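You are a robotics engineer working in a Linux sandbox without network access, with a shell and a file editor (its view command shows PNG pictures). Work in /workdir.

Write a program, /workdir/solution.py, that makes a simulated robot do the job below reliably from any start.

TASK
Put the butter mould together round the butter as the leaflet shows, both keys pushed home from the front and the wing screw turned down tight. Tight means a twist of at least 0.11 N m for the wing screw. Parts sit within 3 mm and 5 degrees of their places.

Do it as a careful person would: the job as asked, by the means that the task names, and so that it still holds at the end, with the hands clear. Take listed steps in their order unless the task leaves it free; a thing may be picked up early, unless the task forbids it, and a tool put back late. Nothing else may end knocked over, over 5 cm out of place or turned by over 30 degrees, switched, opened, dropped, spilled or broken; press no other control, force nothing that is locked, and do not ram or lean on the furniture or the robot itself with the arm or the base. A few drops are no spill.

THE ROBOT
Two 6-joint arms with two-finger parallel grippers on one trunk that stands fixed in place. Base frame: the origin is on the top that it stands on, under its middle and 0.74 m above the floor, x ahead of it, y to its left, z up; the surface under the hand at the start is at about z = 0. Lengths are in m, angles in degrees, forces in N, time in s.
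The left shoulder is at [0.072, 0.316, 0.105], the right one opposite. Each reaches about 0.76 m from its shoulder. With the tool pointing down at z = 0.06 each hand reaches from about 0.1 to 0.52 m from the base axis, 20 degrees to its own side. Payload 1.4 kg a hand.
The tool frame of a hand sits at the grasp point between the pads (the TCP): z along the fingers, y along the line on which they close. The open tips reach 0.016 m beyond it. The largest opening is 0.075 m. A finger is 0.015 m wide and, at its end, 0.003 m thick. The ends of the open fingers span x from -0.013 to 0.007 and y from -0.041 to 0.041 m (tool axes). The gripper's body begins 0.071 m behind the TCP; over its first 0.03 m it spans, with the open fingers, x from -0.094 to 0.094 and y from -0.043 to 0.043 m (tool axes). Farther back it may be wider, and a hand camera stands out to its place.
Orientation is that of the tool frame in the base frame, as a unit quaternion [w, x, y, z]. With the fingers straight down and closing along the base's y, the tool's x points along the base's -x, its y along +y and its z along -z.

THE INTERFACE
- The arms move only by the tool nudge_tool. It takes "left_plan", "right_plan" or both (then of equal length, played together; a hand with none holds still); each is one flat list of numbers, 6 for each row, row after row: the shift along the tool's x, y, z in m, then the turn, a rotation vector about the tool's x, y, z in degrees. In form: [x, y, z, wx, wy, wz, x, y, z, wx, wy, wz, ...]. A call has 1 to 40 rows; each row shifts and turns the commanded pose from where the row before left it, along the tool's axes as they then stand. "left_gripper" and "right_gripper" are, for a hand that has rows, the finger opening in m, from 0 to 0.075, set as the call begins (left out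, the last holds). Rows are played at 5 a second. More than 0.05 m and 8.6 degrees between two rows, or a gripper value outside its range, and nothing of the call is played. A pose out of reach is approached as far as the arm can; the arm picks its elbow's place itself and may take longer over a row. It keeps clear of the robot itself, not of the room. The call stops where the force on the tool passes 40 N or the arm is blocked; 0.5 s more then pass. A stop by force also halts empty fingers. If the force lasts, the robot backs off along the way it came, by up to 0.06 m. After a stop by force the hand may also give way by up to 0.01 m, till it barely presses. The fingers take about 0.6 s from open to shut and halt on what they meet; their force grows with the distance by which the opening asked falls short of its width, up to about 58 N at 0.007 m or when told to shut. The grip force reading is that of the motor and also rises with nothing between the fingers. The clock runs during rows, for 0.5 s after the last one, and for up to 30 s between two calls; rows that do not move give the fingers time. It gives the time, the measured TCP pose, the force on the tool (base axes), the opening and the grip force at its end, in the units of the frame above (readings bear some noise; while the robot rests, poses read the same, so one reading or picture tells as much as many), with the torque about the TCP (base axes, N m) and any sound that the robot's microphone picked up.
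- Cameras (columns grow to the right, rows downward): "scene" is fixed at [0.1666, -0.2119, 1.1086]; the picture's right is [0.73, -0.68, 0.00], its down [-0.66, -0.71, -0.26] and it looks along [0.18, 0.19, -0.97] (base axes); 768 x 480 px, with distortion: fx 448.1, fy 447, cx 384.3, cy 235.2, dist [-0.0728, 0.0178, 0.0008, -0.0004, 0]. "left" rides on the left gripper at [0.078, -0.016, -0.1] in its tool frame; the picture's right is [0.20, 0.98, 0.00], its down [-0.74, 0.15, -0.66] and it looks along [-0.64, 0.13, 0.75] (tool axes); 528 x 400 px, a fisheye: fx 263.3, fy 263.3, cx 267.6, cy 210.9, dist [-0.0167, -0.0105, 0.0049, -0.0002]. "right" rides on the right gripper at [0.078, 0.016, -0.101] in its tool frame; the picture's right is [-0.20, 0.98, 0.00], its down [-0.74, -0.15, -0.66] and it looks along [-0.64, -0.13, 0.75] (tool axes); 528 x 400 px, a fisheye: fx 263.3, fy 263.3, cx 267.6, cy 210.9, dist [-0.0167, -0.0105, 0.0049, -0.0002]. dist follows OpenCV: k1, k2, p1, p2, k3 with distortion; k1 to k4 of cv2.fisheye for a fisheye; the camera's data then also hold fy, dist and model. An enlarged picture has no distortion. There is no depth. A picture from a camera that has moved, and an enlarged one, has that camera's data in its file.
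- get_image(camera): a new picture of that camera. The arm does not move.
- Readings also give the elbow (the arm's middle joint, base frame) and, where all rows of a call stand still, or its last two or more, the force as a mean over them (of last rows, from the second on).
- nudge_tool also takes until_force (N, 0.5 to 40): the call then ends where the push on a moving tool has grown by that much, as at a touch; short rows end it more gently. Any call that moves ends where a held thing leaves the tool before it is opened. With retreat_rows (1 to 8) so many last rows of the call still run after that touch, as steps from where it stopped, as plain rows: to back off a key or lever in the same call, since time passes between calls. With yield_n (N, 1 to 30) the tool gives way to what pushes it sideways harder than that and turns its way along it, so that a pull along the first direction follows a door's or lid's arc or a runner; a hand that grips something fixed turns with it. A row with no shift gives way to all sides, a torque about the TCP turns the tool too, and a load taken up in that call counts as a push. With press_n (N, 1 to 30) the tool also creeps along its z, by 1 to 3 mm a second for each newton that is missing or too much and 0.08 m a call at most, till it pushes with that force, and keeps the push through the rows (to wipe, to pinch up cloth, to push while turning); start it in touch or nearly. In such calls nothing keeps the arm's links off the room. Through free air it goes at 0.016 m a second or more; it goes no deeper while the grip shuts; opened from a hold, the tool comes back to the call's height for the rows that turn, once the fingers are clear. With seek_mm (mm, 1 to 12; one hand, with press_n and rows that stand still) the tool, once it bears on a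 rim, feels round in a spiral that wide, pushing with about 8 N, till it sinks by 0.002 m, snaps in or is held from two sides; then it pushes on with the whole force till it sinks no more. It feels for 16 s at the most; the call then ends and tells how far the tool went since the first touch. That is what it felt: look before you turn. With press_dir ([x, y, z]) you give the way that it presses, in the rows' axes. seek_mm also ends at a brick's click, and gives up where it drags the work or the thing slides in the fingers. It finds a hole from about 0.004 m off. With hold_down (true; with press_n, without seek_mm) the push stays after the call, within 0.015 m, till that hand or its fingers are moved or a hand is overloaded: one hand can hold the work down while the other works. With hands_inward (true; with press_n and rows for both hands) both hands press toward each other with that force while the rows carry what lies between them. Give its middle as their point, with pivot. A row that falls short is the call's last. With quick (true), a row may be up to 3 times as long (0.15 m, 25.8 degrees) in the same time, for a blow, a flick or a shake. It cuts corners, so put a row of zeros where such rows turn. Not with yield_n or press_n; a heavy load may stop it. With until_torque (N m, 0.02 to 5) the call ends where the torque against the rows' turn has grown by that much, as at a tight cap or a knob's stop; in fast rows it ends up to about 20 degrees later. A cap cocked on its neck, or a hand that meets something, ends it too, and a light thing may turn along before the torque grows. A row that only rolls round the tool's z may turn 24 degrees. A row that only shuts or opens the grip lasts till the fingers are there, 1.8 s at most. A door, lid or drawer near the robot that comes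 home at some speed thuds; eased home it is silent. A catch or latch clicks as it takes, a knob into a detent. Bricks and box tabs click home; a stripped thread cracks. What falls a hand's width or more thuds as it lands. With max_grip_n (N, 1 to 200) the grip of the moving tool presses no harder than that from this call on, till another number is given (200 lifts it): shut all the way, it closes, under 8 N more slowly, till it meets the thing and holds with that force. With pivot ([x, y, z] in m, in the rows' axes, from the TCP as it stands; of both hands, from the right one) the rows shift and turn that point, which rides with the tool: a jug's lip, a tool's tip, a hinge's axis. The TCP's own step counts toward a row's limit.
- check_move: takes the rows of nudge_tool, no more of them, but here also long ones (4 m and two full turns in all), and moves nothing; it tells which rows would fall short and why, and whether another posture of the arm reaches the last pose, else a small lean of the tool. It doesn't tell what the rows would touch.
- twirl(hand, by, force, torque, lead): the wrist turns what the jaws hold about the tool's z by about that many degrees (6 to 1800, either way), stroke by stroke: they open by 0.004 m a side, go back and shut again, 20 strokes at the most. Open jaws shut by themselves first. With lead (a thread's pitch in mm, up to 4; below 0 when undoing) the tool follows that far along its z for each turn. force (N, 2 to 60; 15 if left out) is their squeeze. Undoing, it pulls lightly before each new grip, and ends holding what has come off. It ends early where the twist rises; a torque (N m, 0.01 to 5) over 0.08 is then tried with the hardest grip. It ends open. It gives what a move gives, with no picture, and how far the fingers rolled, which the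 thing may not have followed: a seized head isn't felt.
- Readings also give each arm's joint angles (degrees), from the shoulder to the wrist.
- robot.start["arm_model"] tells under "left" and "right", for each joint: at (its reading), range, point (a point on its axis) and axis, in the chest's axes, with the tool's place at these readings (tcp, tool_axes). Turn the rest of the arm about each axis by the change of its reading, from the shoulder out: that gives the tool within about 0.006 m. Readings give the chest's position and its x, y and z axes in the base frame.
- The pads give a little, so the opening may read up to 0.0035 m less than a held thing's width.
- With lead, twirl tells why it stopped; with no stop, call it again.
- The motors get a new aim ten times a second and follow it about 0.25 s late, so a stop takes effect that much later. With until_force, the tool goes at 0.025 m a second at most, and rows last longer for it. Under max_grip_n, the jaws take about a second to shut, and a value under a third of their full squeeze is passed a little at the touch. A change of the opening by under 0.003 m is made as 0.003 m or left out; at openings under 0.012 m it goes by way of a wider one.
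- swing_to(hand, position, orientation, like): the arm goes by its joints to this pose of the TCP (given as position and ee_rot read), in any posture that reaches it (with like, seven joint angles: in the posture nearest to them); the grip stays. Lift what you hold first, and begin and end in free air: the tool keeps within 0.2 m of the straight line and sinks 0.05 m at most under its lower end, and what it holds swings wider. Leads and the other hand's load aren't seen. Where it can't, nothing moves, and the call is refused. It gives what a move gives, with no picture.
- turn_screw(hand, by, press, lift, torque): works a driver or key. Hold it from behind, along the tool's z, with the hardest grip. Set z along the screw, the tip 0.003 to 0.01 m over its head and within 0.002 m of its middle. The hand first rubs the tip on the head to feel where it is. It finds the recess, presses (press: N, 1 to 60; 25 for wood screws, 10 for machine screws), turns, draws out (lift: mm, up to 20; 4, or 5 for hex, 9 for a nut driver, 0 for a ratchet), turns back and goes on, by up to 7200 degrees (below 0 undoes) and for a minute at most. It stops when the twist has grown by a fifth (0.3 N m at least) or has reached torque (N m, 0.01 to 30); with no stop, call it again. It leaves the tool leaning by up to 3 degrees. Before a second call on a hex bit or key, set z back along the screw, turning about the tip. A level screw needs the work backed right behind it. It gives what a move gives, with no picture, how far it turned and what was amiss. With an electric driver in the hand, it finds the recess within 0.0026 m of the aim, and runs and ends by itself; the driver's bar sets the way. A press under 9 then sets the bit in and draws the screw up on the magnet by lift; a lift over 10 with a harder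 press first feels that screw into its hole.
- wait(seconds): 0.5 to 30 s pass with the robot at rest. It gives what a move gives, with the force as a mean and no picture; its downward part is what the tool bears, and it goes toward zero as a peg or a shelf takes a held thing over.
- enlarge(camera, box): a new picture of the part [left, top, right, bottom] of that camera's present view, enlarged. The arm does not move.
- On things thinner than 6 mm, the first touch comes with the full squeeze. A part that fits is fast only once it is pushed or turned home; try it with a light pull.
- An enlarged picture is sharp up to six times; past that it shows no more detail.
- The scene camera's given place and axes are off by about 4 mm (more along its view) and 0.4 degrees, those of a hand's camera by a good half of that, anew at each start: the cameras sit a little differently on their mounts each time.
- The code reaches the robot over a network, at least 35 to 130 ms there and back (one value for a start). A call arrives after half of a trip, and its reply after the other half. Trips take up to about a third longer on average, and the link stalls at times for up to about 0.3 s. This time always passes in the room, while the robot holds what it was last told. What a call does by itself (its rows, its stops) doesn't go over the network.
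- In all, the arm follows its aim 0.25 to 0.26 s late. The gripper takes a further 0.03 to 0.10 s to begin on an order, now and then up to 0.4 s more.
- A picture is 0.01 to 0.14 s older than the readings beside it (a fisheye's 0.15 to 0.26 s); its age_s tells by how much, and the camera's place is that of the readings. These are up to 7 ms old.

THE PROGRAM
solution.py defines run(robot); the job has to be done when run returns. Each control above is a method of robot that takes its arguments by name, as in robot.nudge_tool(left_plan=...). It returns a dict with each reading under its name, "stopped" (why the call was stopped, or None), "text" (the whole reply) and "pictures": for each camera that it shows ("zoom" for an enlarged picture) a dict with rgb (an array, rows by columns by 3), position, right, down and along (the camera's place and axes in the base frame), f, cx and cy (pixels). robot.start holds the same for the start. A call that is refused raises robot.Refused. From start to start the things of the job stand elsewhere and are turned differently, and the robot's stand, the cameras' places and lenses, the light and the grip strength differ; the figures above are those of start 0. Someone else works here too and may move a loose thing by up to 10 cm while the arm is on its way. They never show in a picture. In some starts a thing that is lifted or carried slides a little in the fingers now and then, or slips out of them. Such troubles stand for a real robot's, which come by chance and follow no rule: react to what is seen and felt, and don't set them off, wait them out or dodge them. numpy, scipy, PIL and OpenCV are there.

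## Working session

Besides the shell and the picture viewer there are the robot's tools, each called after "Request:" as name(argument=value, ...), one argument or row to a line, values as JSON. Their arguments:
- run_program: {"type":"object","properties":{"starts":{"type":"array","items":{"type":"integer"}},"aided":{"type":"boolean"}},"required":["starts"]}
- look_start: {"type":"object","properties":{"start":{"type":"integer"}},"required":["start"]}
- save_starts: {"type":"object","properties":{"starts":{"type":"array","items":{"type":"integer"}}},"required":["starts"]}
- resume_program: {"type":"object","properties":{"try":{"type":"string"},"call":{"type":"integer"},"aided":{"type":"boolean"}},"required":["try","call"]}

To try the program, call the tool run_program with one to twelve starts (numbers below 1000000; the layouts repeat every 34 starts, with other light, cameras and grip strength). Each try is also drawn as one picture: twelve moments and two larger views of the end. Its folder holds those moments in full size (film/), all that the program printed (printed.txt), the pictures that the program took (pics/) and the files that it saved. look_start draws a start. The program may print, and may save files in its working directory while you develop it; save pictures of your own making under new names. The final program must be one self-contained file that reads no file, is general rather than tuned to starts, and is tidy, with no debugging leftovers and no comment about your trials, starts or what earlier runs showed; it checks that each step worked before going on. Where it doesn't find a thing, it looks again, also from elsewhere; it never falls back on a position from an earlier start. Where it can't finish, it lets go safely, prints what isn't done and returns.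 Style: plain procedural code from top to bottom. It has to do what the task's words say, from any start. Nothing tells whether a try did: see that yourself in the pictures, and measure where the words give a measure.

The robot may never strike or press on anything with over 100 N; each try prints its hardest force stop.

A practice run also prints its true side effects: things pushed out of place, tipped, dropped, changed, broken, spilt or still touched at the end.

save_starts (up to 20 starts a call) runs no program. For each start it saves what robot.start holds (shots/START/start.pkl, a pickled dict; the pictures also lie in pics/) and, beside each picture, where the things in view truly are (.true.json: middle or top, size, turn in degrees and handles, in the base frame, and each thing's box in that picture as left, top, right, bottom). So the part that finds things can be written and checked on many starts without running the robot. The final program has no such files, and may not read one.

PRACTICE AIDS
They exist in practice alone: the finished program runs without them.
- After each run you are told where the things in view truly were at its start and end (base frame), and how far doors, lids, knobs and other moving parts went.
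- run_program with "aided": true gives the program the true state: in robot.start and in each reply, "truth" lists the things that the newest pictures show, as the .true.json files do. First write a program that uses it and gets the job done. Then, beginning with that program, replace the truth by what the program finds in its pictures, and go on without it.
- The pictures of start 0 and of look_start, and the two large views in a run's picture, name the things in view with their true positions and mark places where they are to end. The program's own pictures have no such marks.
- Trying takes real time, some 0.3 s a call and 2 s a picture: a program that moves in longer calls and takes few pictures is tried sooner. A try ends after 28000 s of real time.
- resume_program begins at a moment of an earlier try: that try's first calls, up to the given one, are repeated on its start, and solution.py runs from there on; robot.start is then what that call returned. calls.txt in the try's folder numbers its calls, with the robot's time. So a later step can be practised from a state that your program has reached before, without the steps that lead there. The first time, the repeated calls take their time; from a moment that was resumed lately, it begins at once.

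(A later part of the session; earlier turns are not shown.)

```bash
cd /workdir; ls; wc -l s/*; cat mk
```

```text
__pycache__
mk
pics
runs
s
shots
sl
solution.py
start0
tr
w
   133 s/a_geo.py
   162 s/b_shapes.py
   220 s/c_vision.py
   128 s/d_find.py
   135 s/e_clear.py
   203 s/f_arm.py
   149 s/g_survey.py
    79 s/h_look.py
   236 s/i_plan.py
   343 s/j_moves.py
   104 s/k_recover.py
    24 s/y_run.py
   102 s/z_log.py
  2018 total
#!/bin/sh
cd /workdir; cat s/[a-y]_*.py > solution.py; [ "$1" = final ] || cat s/z_log.py >> solution.py
if [ "$1" = resume ]; then echo "_RESUME = ('/workdir/runs/$2/marks.pkl', '$3')" >> solution.py; [ -n "$4" ] && cat $4 >> solution.py; python3 -c "import pickle; print('call', pickle.load(open('runs/$2/marks.pkl','rb'))[0]['$3'][0])"; fi
python3 -m pyflakes solution.py 2>/dev/null; python3 -m py_compile solution.py
```

```bash
cd /workdir; cat s/a_geo.py s/b_shapes.py s/c_vision.py
```

```text
import cv2
import numpy as np
from scipy.optimize import least_squares
from scipy.sparse import coo_matrix
from scipy.sparse.csgraph import dijkstra
from scipy.spatial.transform import Rotation

DEG = np.pi / 180
MM = 0.001


# ---------------------------------------------------------------- poses (4 x 4 matrices, or stacks of them)

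def shift(x=0.0, y=0.0, z=0.0):
    T = np.zeros(np.broadcast(x, y, z).shape + (4, 4)) + np.eye(4)
    T[..., 0, 3], T[..., 1, 3], T[..., 2, 3] = x, y, z
    return T


def turn(axis, angle):
    i, j = {'x': (1, 2), 'y': (2, 0), 'z': (0, 1)}[axis]
    c, s = np.cos(angle), np.sin(angle)
    T = np.zeros(np.shape(angle) + (4, 4)) + np.eye(4)
    T[..., i, i], T[..., i, j], T[..., j, i], T[..., j, j] = c, -s, s, c
    return T


def flat(x, y, yaw):
    return shift(x, y) @ turn('z', yaw)


def skew(v):
    return np.array([[0, -v[2], v[1]], [v[2], 0, -v[0]], [-v[1], v[0], 0]])


def screw_motion(twist):
    """The pose that a twist (three shifts, three turns) leads to."""
    angle, W = max(norm(twist[3:]), 1e-6), skew(twist[3:])
    a, b, c = np.sin(angle) / angle, (1 - np.cos(angle)) / angle**2, (angle - np.sin(angle)) / angle**3
    T = shift(*(np.eye(3) + b * W + c * W @ W) @ twist[:3])
    T[:3, :3] += a * W + b * W @ W
    return T


def step_of(T):
    """The shift and the rotation vector of a pose."""
    return np.r_[T[:3, 3], Rotation.from_matrix(T[:3, :3]).as_rotvec()]


def inv(T):
    return np.linalg.inv(T)


def apply(T, points):
    return points @ np.swapaxes(T[..., :3, :3], -1, -2) + (T[..., None, :3, 3] if T.ndim > 2 else T[:3, 3])


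def norm(v):
    return np.linalg.norm(v, axis=-1)


def unit(v):
    return np.asarray(v, float) / (norm(v)[..., None] + 1e-12)


def yaw_of(T):
    return np.arctan2(T[..., 1, 0], T[..., 0, 0])


def level(pose):
    return flat(pose[0, 3], pose[1, 3], yaw_of(pose))


def wrap(angle):
    return (angle + np.pi) % (2 * np.pi) - np.pi


def grid(*axes):
    return [a.ravel() for a in np.meshgrid(*axes, indexing='ij')]


# ---------------------------------------------------------------- the arms' kinematics

SIDE = {'left': 1.0, 'right': -1.0}
OTHER = {'left': 'right', 'right': 'left'}
ROOT = {hand: np.array([0.06, 0.3 * side, 0.105]) for hand, side in SIDE.items()}
LOW = np.array([-140, -86, -68, -88, -88, -118]) * DEG
HIGH = np.array([140, 116, 85, 88, 88, 118]) * DEG
FLANGE = shift(0.1663, 0, -0.044) @ turn('y', np.pi / 2)


def links(hand, q):
    """The frames of the six joints and, last, of the tool."""
    q = np.moveaxis(q, -1, 0)
    frames = [shift(*ROOT[hand]) @ turn('z', q[0])]
    for step, axis, angle in (((0.02, 0, 0), 'y', q[1]), ((0, 0, 0.264), 'y', q[2]), ((0.245, 0, 0.06), 'y', q[3]),
                              ((0.074, 0, 0), 'z', -q[4]), ((0, 0, 0), 'x', q[5])):
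        frames.append(frames[-1] @ shift(*step) @ turn(axis, angle))
    return frames + [frames[-1] @ FLANGE]


def forward(hand, q):
    return links(hand, q)[-1]


def joints_for(hand, T):
    """The joint angles for a pose of the tool, not minding their ranges; nan where it is too far."""
    x, y, z = T[..., :3, 0], T[..., :3, 1], T[..., :3, 2]
    wrist = T[..., :3, 3] - 0.1663 * z - 0.044 * x - ROOT[hand]
    q1 = np.arctan2(wrist[..., 1], wrist[..., 0])
    c, s = np.cos(q1), np.sin(q1)
    pitch = np.arctan2(-z[..., 2], z[..., 0] * c + z[..., 1] * s)
    q5 = np.arcsin(np.clip(z[..., 0] * s - z[..., 1] * c, -1, 1))
    up = np.stack([c * np.sin(pitch), s * np.sin(pitch), np.cos(pitch)], -1)
    q6 = np.arctan2((y * up).sum(-1), -(x * up).sum(-1))
    out, high = norm(wrist[..., :2]) - 0.02 - 0.074 * np.cos(pitch), wrist[..., 2] + 0.074 * np.sin(pitch)
    a, b, d = 0.264, np.hypot(0.245, 0.06), np.hypot(out, high)
    d = np.where((d > 0.1) & (d < a + b - 0.0001), d, np.nan)
    q2 = np.arctan2(out, high) - np.arccos((a * a + d * d - b * b) / (2 * a * d))
    q3 = np.arccos((d * d - a * a - b * b) / (2 * a * b)) - np.arctan2(0.245, 0.06)
    return np.stack([q1, q2, q3, pitch - q2 - q3, q5, q6], -1)


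def leeway(q):
    """How far the joints are from the nearest end of their ranges."""
    return np.nan_to_num(np.minimum(q - LOW, HIGH - q).min(-1), nan=-1.0)


def joint_twists(hand, q):
    """The twist of each joint in the base frame, as columns."""
    frames = links(hand, q)[:6]
    axes = np.array([sign * F[:3, k] for F, k, sign in zip(frames, (2, 1, 1, 1, 2, 0), (1, 1, 1, 1, -1, 1))])
    return np.c_[np.cross([F[:3, 3] for F in frames], axes), axes].T


# ---------------------------------------------------------------- the things' shapes, made of prisms (sizes in mm)

PRISM_AXES = {'z': np.eye(3), 'y': np.array([[1, 0, 0], [0, 0, -1], [0, 1, 0.0]]), 'x': np.array([[0, 0, 1], [1, 0, 0], [0, 1, 0.0]])}


def rect(width, height, radius=0.0, at=(0, 0)):
    points = []
    for quarter, (i, j) in enumerate(((1, 1), (-1, 1), (-1, -1), (1, -1))):
        for a in (quarter + (np.linspace(0, 1, 5) if radius else np.zeros(1))) * np.pi / 2:
            points.append((i * (width / 2 - radius) + radius * np.cos(a), j * (height / 2 - radius) + radius * np.sin(a)))
    return np.add(points, at)


def disc(radius, at=(0, 0), corners=24):
    a = np.arange(corners) * 2 * np.pi / corners
    return radius * np.c_[np.cos(a), np.sin(a)] + at


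def mirrored(half):
    return np.vstack([half, np.array(half)[::-1] * (-1, 1)])


def prism(outline, low, high, axis='z', holes=(), bevel=0.0):
    loops = [np.array(outline) * MM] + [np.array(hole)[::-1] * MM for hole in holes]
    a, R = np.vstack(loops), PRISM_AXES[axis]
    corners = np.vstack([np.c_[loops[0], np.full(len(loops[0]), z * MM)] for z in (low, high)]) @ R.T
    return dict(R=R, loops=loops, a=a, b=np.vstack([np.roll(loop, -1, 0) for loop in loops]), bevel=bevel * MM,
                low=np.append(a.min(0), low * MM), high=np.append(a.max(0), high * MM), corners=corners)


def placed(prisms, T):
    """The prisms, taken to this pose."""
    found = []
    for pr in prisms:
        R = T[:3, :3] @ pr['R']
        at = T[:3, 3] @ R
        found.append(dict(pr, R=R, loops=[loop + at[:2] for loop in pr['loops']], a=pr['a'] + at[:2], b=pr['b'] + at[:2],
                          low=pr['low'] + at, high=pr['high'] + at, corners=apply(T, pr['corners'])))
    return found


def in_outline(pr, xy):
    a, b, y = pr['a'], pr['b'], xy[:, 1:2]
    crossing = a[:, 0] + (y - a[:, 1]) * (b[:, 0] - a[:, 0]) / (b[:, 1] - a[:, 1] + 1e-15)
    return (((a[:, 1] > y) != (b[:, 1] > y)) & (xy[:, :1] < crossing)).sum(1) % 2 == 1


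def inside(prisms, points):
    hit = np.zeros(len(points), bool)
    for pr in prisms:
        local = points @ pr['R']
        i = np.flatnonzero(np.all((local > pr['low']) & (local < pr['high']), 1) & ~hit)
        hit[i] = in_outline(pr, local[i, :2])
    return hit


def hidden(prisms, points, eye):
    """Whether the prisms block the sight from each point to the eye."""
    hit = np.zeros(len(points), bool)
    for pr in prisms:
        local, ray = points @ pr['R'], (eye - points) @ pr['R'] + 1e-12
        t0, t1 = (pr['low'] - local) / ray, (pr['high'] - local) / ray
        near, far = np.maximum(np.minimum(t0, t1).max(1), 0), np.minimum(np.maximum(t0, t1).min(1), 1)
        i = np.flatnonzero((near < far) & ~hit)
        if len(i):
            p, v = local[i, :2] + ray[i, :2] * near[i, None], ray[i, :2] * (far - near)[i, None]
            e, w = pr['b'] - pr['a'], pr['a'] - p[:, None]
            det = v[:, :1] * e[:, 1] - v[:, 1:] * e[:, 0] + 1e-18
            s, u = (w[..., 0] * e[:, 1] - w[..., 1] * e[:, 0]) / det, (w[..., 0] * v[:, 1:] - w[..., 1] * v[:, :1]) / det
            hit[i] = ((s > 0) & (s < 1) & (u >= 0) & (u <= 1)).any(1) | in_outline(pr, p + v / 2)
    return hit


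def edge_samples(prisms, spacing):
    """Points along the body's edges, with their direction and the normals of the two faces that meet there."""
    rows, up = [], np.array([0, 0, 1.0])
    for pr in prisms:
        low, high = up * pr['low'][2], up * pr['high'][2]
        for k, loop in enumerate(pr['loops']):
            corners = np.c_[loop, np.zeros(len(loop))]
            normals = unit(np.cross(np.roll(corners, -1, 0) - corners, up))
            bevel = 0 if k else pr['bevel']
            for a, b, n, before in zip(corners, np.roll(corners, -1, 0), normals, np.roll(normals, 1, 0)):
                for p, q, n1, n2, r in ((a + low, b + low, n, -up, bevel), (a + high, b + high, n, up, bevel),
                                        (a + low, a + high, before, n, bevel * (np.cross(before, n)[2] > 0))):
                    count = max(1, int(norm(q - p) / spacing))
                    along = p + (q - p) * (np.arange(count)[:, None] + 0.5) / count
                    rest = np.r_[pr['R'] @ unit(q - p), pr['R'] @ n1, pr['R'] @ n2, r, n1 @ n2 > 0.86]
                    rows.append(np.c_[along @ pr['R'].T, np.tile(rest, (count, 1))])
    E = np.vstack(rows)
    round_edge = [E[:, 6:9] * np.cos(a) + np.cross(E[:, 3:6], E[:, 6:9]) * np.sin(a) for a in (np.arange(16) + 0.5) * np.pi / 8]
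    solid = np.array([inside(prisms, E[:, :3] + 0.3 * MM * r) for r in round_edge])
    filled, outward = solid.sum(0), unit(-sum(r * s[:, None] for r, s in zip(round_edge, solid)))
    keep = (filled < 15) & ((filled != 8) | (E[:, 13] > 0))
    E, filled = E[keep], filled[keep]
    return dict(points=E[:, :3], along=E[:, 3:6], n1=E[:, 6:9], n2=E[:, 9:12], bevel=E[:, 12] * (filled <= 8), smooth=E[:, 13] > 0, outward=outward[keep])


def shape(colour, prisms, spacing=1.5 * MM):
    corners = np.vstack([pr['corners'] for pr in prisms])
    low, high = corners.min(0), corners.max(0)
    body = np.random.default_rng(0).uniform(low + MM, high - MM, (1500, 3))
    return dict(edge_samples(prisms, spacing), colour=colour, prisms=prisms, corners=corners, low=low, high=high, body=body[inside(prisms, body)][:48])


def wire(corners):
    """A shape that is only a line, such as an outline that is always seen from the same side."""
    corners = np.array(corners) * MM
    points = np.vstack([np.linspace(a, b, int(norm(b - a) / (0.5 * MM)), endpoint=False) for a, b in zip(corners, corners[1:])])
    normals = np.tile((0, 0, 1.0), (len(points), 1))
    return dict(points=points, along=unit(np.diff(points, axis=0, append=corners[-1:])), n1=normals, n2=normals, outward=normals,
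                bevel=np.zeros(len(points)), smooth=np.zeros(len(points), bool), colour='robot')


def base_prisms():
    grooves = [rect(151.3, 11.16, at=(0, y)) for y in (-32.03, 32.03)]
    prisms = [prism(rect(250, 140, 8.3), 0, 23.3, bevel=3.3), prism(rect(250, 140, 8.3), 23.3, 31.9, holes=grooves)]
    for side in (-1, 1):
        tenon = mirrored([(10, 115.9), (10, 153.1), (7.8, 156.5)]) + (100 * side, 0)
        prisms += [prism(rect(23.9, 31.7, at=(100 * side, 0)), 31.9, 115.9, bevel=0.7),
                   prism(tenon, -6.95, 6.95, 'y', [rect(8.4, 11.5, at=(100 * side, 137.65))], 0.7),
                   prism(disc(3.9, (30 * side, 0), 16), 31.9, 37.5), prism(disc(2.4, (30 * side, 0), 16), 37.5, 39.4)]
    return prisms


BOARDS = {kind: [prism(mirrored(half), -5, 5, 'y', bevel=0.55)] for kind, half in (
    ('side', [(75, 0), (75, 64), (62.6, 64), (60.8, 60.8), (60.8, 35.5), (49.3, 35.5), (49.3, 60.8), (47.5, 64)]),
    ('end', [(24.6, 0), (26.4, 3.2), (26.4, 28.75), (37.7, 28.75), (37.7, 3.2), (39.5, 0), (52, 0), (52, 56)]))}
RACK_SLOTS = (('end', -81.4, 107.2), ('end', -41.4, 107.2), ('side', -1.3, 153.4), ('side', 38.7, 153.4))
RACK = [prism(rect(180, 207, 6.1), 0, 5, bevel=1.5),
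        prism(rect(180, 207, 6.1), 5, 18.9, holes=[rect(length, 12.65, at=(0, y)) for _, y, length in RACK_SLOTS], bevel=0.2)]
SHAPES = {
    'base': shape('wood', base_prisms()),
    'bar': shape('wood', [prism(rect(248, 54, 6.5), 0, 16, holes=[rect(21.25, 15.17, at=(x, 0)) for x in (-100, 100)] + [disc(8.6)], bevel=0.5)]),
    'side': shape('wood', BOARDS['side']),
    'end': shape('wood', BOARDS['end']),
    'key': shape('walnut', [prism(rect(14, 20, at=(0, -16.5)), 0, 18, bevel=2.4), prism(mirrored([(3.45, -6.5), (3.45, 18.5), (1.85, 26.5)]), 0, 9, bevel=0.5)], MM),
    'press': shape('wood', [prism(rect(98, 52), 0, 10.1, bevel=1), prism(disc(12.9), 10.1, 34, bevel=1)]),
    'pattern': shape('walnut', [prism(rect(98, 52), 0, 12, bevel=1)]),
    'butter': shape('butter', [prism(rect(95, 50), 0, 32, bevel=3.2)]),
    'screw': shape('walnut', [prism(rect(50, 24, 7.2, (0, 42)), -7, 7, 'y', bevel=1.6), prism(disc(13), 21.7, 30), prism(disc(7.6), 0, 21.7)], MM),
    'slab': shape('white', [prism(rect(130, 80), 0, 5, bevel=1)]),
    'rack': shape('wood', RACK),
    'full rack': shape('wood', RACK + [placed(BOARDS[kind], shift(0, y * MM, 5 * MM))[0] for kind, y, _ in RACK_SLOTS]),
    'leaflet': shape('white', [prism([(-96.5, 0), (-85, 0), (53, 263), (50, 265)], -210, 210, 'x')], 5 * MM),
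}


FINGER = wire([(6.3, 17.2, -35.2), (6.2, 7.2, -11.2), (6.2, 2.3, 16.1), (5.2, 0, 15.8), (-5.2, 0, 15.8), (-17, 0, 2.7), (-30.2, 0, -16.2)])


def gripper_prisms(gap):
    """The fingers and the gripper's body in the tool frame, a little large: they hide things from the hand's camera."""
    half = gap / MM / 2 - 0.5
    prisms = [prism(rect(104, 24, at=(-43, -78)), -46, 46, 'y')]
    for side in (-1, 1):
        wedge = np.array([(half, 17), (half, -70), (half + 25, -70), (half + 25, -48), (half + 9, -11), (half + 4, 17)]) * (side, 1)
        prisms += [prism(wedge[::side], -5, 7.5, 'x'),
                   prism([(7, 17), (-6, 17), (-18, 3), (-52, -35), (-96, -51), (-96, -70), (7, -70)], *sorted((side * half, side * (half + 4))), 'y')]
    return prisms


# ---------------------------------------------------------------- pictures: lens, colours, edges

COLOURS = {  # log red/green, log green/blue and log brightness, each against the table's: mean and spread
    'table': ((0.0, 0.0, -0.1), (0.07, 0.07, 0.45)),
    'wood': ((0.42, 0.52, 0.25), (0.10, 0.11, 0.40)),
    'walnut': ((0.46, 0.38, -0.50), (0.12, 0.11, 0.30)),
    'butter': ((0.29, 0.70, 0.60), (0.07, 0.11, 0.25)),
    'white': ((0.20, 0.20, 0.55), (0.07, 0.08, 0.25)),
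    'robot': ((0.19, 0.17, -0.75), (0.07, 0.07, 0.35)),
}


def lens(view, X):
    """The pixels of points in the camera's frame."""
    if view.get('model') == 'fisheye':
        r = np.hypot(X[..., 0], X[..., 1]) + 1e-9
        angle = np.minimum(np.arctan2(r, X[..., 2]), 1.4)
        scale = angle * np.polyval(np.r_[view['dist'][::-1], 1], angle * angle) / r
        x, y = scale * X[..., 0], scale * X[..., 1]
    else:
        z = np.maximum(X[..., 2], MM)
        x, y = X[..., 0] / z, X[..., 1] / z
        if 'dist' in view:
            k1, k2, p1, p2, k3 = view['dist']
            r2 = np.minimum(x * x + y * y, 2.0)
            scale = 1 + r2 * (k1 + r2 * (k2 + r2 * k3))
            x, y = x * scale + 2 * p1 * x * y + p2 * (r2 + 2 * x * x), y * scale + p1 * (r2 + 2 * y * y) + 2 * p2 * x * y
    return np.stack([view['f'] * x + view['cx'] - 0.5, view.get('fy', view['f']) * y + view['cy'] - 0.5], -1)


def pixels(view, points):
    return lens(view, apply(inv(view['pose']), points))


def in_picture(view, uv, border=4):
    height, width = view['rgb'].shape[:2]
    ok = (uv[..., 0] > border) & (uv[..., 0] < width - 1 - border) & (uv[..., 1] > border) & (uv[..., 1] < height - 1 - border)
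    return ok & (norm(uv - (view['cx'], view['cy'])) < 275 - border) if view.get('model') == 'fisheye' else ok


def lookup(image, uv):
    """The picture's values at these pixels, zero outside it."""
    u, v = (uv[..., 0] + 0.5).astype(int), (uv[..., 1] + 0.5).astype(int)
    height, width = image.shape[:2]
    return image[np.clip(v, 0, height - 1), np.clip(u, 0, width - 1)] * ((u >= 0) & (u < width) & (v >= 0) & (v < height))


def tone(view):
    if 'tone' not in view:
        view['tone'] = cv2.GaussianBlur(np.log(view['rgb'].astype(np.float32) + 14), (0, 0), 0.8)
    return view['tone']


def yellowness(view):
    """A picture in which butter stands out from all else, whatever the shadows."""
    if 'yellowness' not in view:
        view['yellowness'] = tone(view) @ np.float32([-1.5, 3, -1.5])
    return view['yellowness']


def colours(view):
    """For each material, how likely each pixel shows it."""
    if 'colours' not in view:
        wide = tone(view.get('whole', view))[::3, ::3].reshape(-1, 3)
        bluish = wide[(wide[:, 2] - wide[:, 0] > 0.15) & (wide[:, 1] > 3.8)]
        red, green, blue = cv2.split(tone(view) - (np.median(bluish, 0) if len(bluish) > 300 else np.float32([4.4, 4.6, 4.8])))
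        features = red - green, green - blue, green
        cost = np.array([sum(((f - m) / s)**2 for f, m, s in zip(features, *model)) for model in COLOURS.values()])
        likely = (1 + cost / 4)**-3.5
        view['colours'] = dict(zip(COLOURS, likely / likely.sum(0)))
    return view['colours']


def edge_maps(view, blur):
    """For twelve directions, how near each pixel is to an edge across that direction."""
    if blur not in view:
        smooth = cv2.GaussianBlur(tone(view), (0, 0), 1.0)
        gx, gy = cv2.Sobel(smooth, cv2.CV_32F, 1, 0) / 4, cv2.Sobel(smooth, cv2.CV_32F, 0, 1) / 4
        xx, xy, yy = (cv2.transform(g, np.ones((1, 3))) for g in (gx * gx, gx * gy, gy * gy))
        power, angle = (xx + yy) / (xx + yy + 0.06**2), np.arctan2(2 * xy, xx - yy)
        reach = cv2.getStructuringElement(cv2.MORPH_ELLIPSE, (blur, blur))
        maps = [cv2.dilate(np.uint8(255 * power * np.exp(4 * np.cos(angle - k * np.pi / 6) - 4)), reach) for k in range(12)]
        view[blur] = np.array([cv2.GaussianBlur(m, (0, 0), 0.5 + blur / 3) for m in maps])
    return view[blur]


def edge_support(view, uv, normals, blur):
    maps = edge_maps(view, blur)
    k = np.round(np.arctan2(normals[:, 1], normals[:, 0]) * 12 / np.pi).astype(int) % 12
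    u, v = (uv[..., 0] + 0.5).astype(int), (uv[..., 1] + 0.5).astype(int)
    return maps[k, np.clip(v, 0, maps.shape[1] - 1), np.clip(u, 0, maps.shape[2] - 1)] / 255


def edges_across(image, uv, normals, reach):
    """The places and strengths of the four strongest edges along each normal."""
    s = np.arange(-reach - 2, reach + 3, dtype=np.float32)
    profile = 0
    for aside in (-2, 0, 2):
        xy = np.float32(uv[:, None] + normals[:, None] * s[:, None] + aside * (normals[:, ::-1] * (1, -1))[:, None])
        profile = profile + cv2.remap(image, xy[..., 0], xy[..., 1], cv2.INTER_LINEAR, borderMode=cv2.BORDER_REPLICATE) / 3
    slope = norm(np.atleast_3d(profile[:, 2:] - profile[:, :-2]))
    a, b, c = slope[:, :-2], slope[:, 1:-1], slope[:, 2:]
    peaks, places = np.where((b >= a) & (b > c), b, 0), s[2:-2] + 0.5 * (a - c) / np.minimum(a - 2 * b + c, -1e-6)
    best = np.argsort(-peaks, 1)[:, :4]
    return np.take_along_axis(places, best, 1), np.take_along_axis(peaks, best, 1)


# ---------------------------------------------------------------- fitting the shapes to pictures

def covers(view, scene):
    """All that can hide something in this picture, as prisms with their pose."""
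    found = [(SHAPES[thing['kind']]['prisms'], thing['pose']) for thing in scene]
    return found + ([(view['gripper'], view['pose'] @ inv(view['mount']))] if 'gripper' in view else [])


def in_sight(view, points, scene, owner=None):
    """Which points the camera sees; a point that is sunk a little in another thing than its owner still counts."""
    free, eye = in_picture(view, pixels(view, points)), view['pose'][:3, 3]
    for prisms, T in covers(view, scene):
        if free.any():
            lead = 0 if owner and T is owner['pose'] else 4 * MM
            free[free] = ~hidden(prisms, apply(inv(T), points[free] + lead * unit(eye - points[free])), apply(inv(T), eye))
    return free


def outline(view, thing, scene, spacing):
    """The thing's edges as the picture should show them: pixels, normals, and how a twist moves them."""
    body, T, C = SHAPES.get(thing['kind'], FINGER), thing['pose'], view['pose']
    to_eye = apply(inv(T), C[:3, 3]) - body['points']
    rim = ((body['n1'] * to_eye).sum(1) > 0) != ((body['n2'] * to_eye).sum(1) > 0)
    middle, across = body['n1'] + body['n2'], np.cross(body['along'], to_eye)
    facing = unit(np.where(rim[:, None], across * np.sign((across * middle).sum(1))[:, None], middle))
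    rounded = body['points'] + body['bevel'][:, None] * (facing - middle / (1 + (body['n1'] * body['n2']).sum(1))[:, None])
    points = apply(T, rounded * (1, thing.get('squeezed', 1), 1))
    uv = pixels(view, points)
    tangent = pixels(view, points + 1.5 * MM * body['along'] @ T[:3, :3].T) - uv
    spaced = np.diff(np.floor(np.cumsum(np.minimum(norm(tangent) / spacing, 1))), prepend=0) > 0
    i = np.flatnonzero(spaced & (rim | ~(body['smooth'] | (body['colour'] == 'butter'))) & in_picture(view, uv))
    i = i[in_sight(view, apply(T, body['points'][i] + 0.2 * MM * body['outward'][i]), scene, thing)]
    points, uv = points[i], uv[i]
    slope = np.stack([pixels(view, points + 1e-5 * e) - uv for e in np.eye(3)], -1) / 1e-5
    return dict(view=view, thing=thing, uv=uv, normals=unit(tangent[i, ::-1] * (-1, 1)), scale=view['f'] / norm(points - C[:3, 3]),
                motion=np.concatenate([slope, np.cross(points[:, None], slope)], -1))


def freedom(T, shifts, turns):
    """Twists, as columns, for shifts (mm) along and turns (degrees) about the axes of T."""
    spread = np.r_[np.multiply(shifts, MM), np.multiply(turns, DEG)]
    R = T[:3, :3]
    return (np.block([[R, skew(T[:3, 3]) @ R], [np.zeros((3, 3)), R]]) * spread)[:, spread > 0]


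def sliding(thing, shifts, turns):
    return freedom(shift(*thing['pose'][:3, 3]), (shifts, shifts, 0), (0, 0, turns))


def together(items, twists):
    return [(item, twists) for item in items]


def fit(views, fitted, scene, doubts, blurs=(), tolerances=(3, 1.5, 0.8, 0.5)):
    """Moves cameras and things till the edges of the fitted things match the pictures.

    Each doubt is a list of (view or thing, twists of one standard deviation), moved by the same unknowns. With blurs a
    random search comes first. Each fitted thing gets a 'match'; the unknowns are returned, doubt by doubt."""
    ends = np.cumsum([doubt[0][1].shape[1] for doubt in doubts])
    items = {id(item): item for item in views + fitted + [item for doubt in doubts for item, _ in doubt]}
    moves = {key: np.zeros((6, ends[-1])) for key in items}
    for doubt, end in zip(doubts, ends):
        for item, twists in doubt:
            moves[id(item)][:, end - twists.shape[1]:end] += twists
    x = np.zeros(ends[-1])
    for tolerance in ([None] if blurs else []) + list(tolerances):
        terms = [outline(view, thing, scene, 5 if tolerance else 9) for view in views for thing in fitted]
        terms = [term for term in terms if len(term['uv']) > 3]
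        for term in terms:
            term['slope'] = term['motion'] @ (moves[id(term['thing'])] - moves[id(term['view'])])
        step = refining_step(terms, x, tolerance) if tolerance or not terms else searching_step(terms, len(x), blurs)
        x += step
        for key, item in items.items():
            item['pose'] = screw_motion(moves[key] @ step) @ item['pose']
    for thing in fitted:
        weights = np.concatenate([term['weight'] for term in terms if term['thing'] is thing] + [np.zeros(5)])
        thing['match'], thing['edges'] = weights.mean(), len(weights) - 5
    return np.split(x, ends[:-1])


def searching_step(terms, unknowns, blurs):
    rng = np.random.default_rng(0)
    slopes = np.concatenate([term['slope'].reshape(-1, unknowns) for term in terms])
    strength, directions = np.linalg.eigh(slopes.T @ slopes / len(slopes))
    tries = rng.normal(size=(900, unknowns)) * (np.arange(900) > 0)[:, None]
    for blur in blurs:
        score = sum(edge_support(t['view'], t['uv'] + np.moveaxis(t['slope'] @ tries.T, 2, 0), t['normals'], blur).sum(1) for t in terms)
        best = tries[np.argsort(0.004 * (tries**2).sum(1) - score / (len(slopes) / 2))[:30]]
        jitter = np.minimum(0.5, 0.25 * blur / np.sqrt(np.abs(strength) + 1e-9))
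        tries = np.repeat(best, 30, 0) + (rng.normal(size=tries.shape) * jitter) @ directions.T
        tries[::30] = best
    return best[0]


def refining_step(terms, x, tolerance):
    for term in terms:
        image = yellowness(term['view']) if term['thing']['kind'] == 'butter' else tone(term['view'])
        term['places'], term['powers'] = edges_across(image, term['uv'], term['normals'], int(3 * tolerance + 3))
        term['rate'] = np.einsum('ni,nip->np', term['normals'], term['slope'])
    step = np.zeros(len(x))
    for _ in range(6):
        H, g = np.eye(len(x)), -(x + step)
        for term in terms:
            spread = np.hypot(min(tolerance, term['thing'].get('leash', tolerance)), 0.15 * MM * term['scale'])
            misses = term['places'] - (term['rate'] @ step)[:, None]
            good = term['powers']**2 / (term['powers']**2 + 0.06**2) * np.exp(-0.5 * (misses / (1.5 * spread[:, None]))**2)
            term['weight'] = good.max(1)
            weighted = term['rate'].T * term['weight'] / (3 * spread)**2
            H, g = H + weighted @ term['rate'], g + weighted @ misses[np.arange(len(good)), good.argmax(1)]
        step = step + np.linalg.solve(H, g)
    return step
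```

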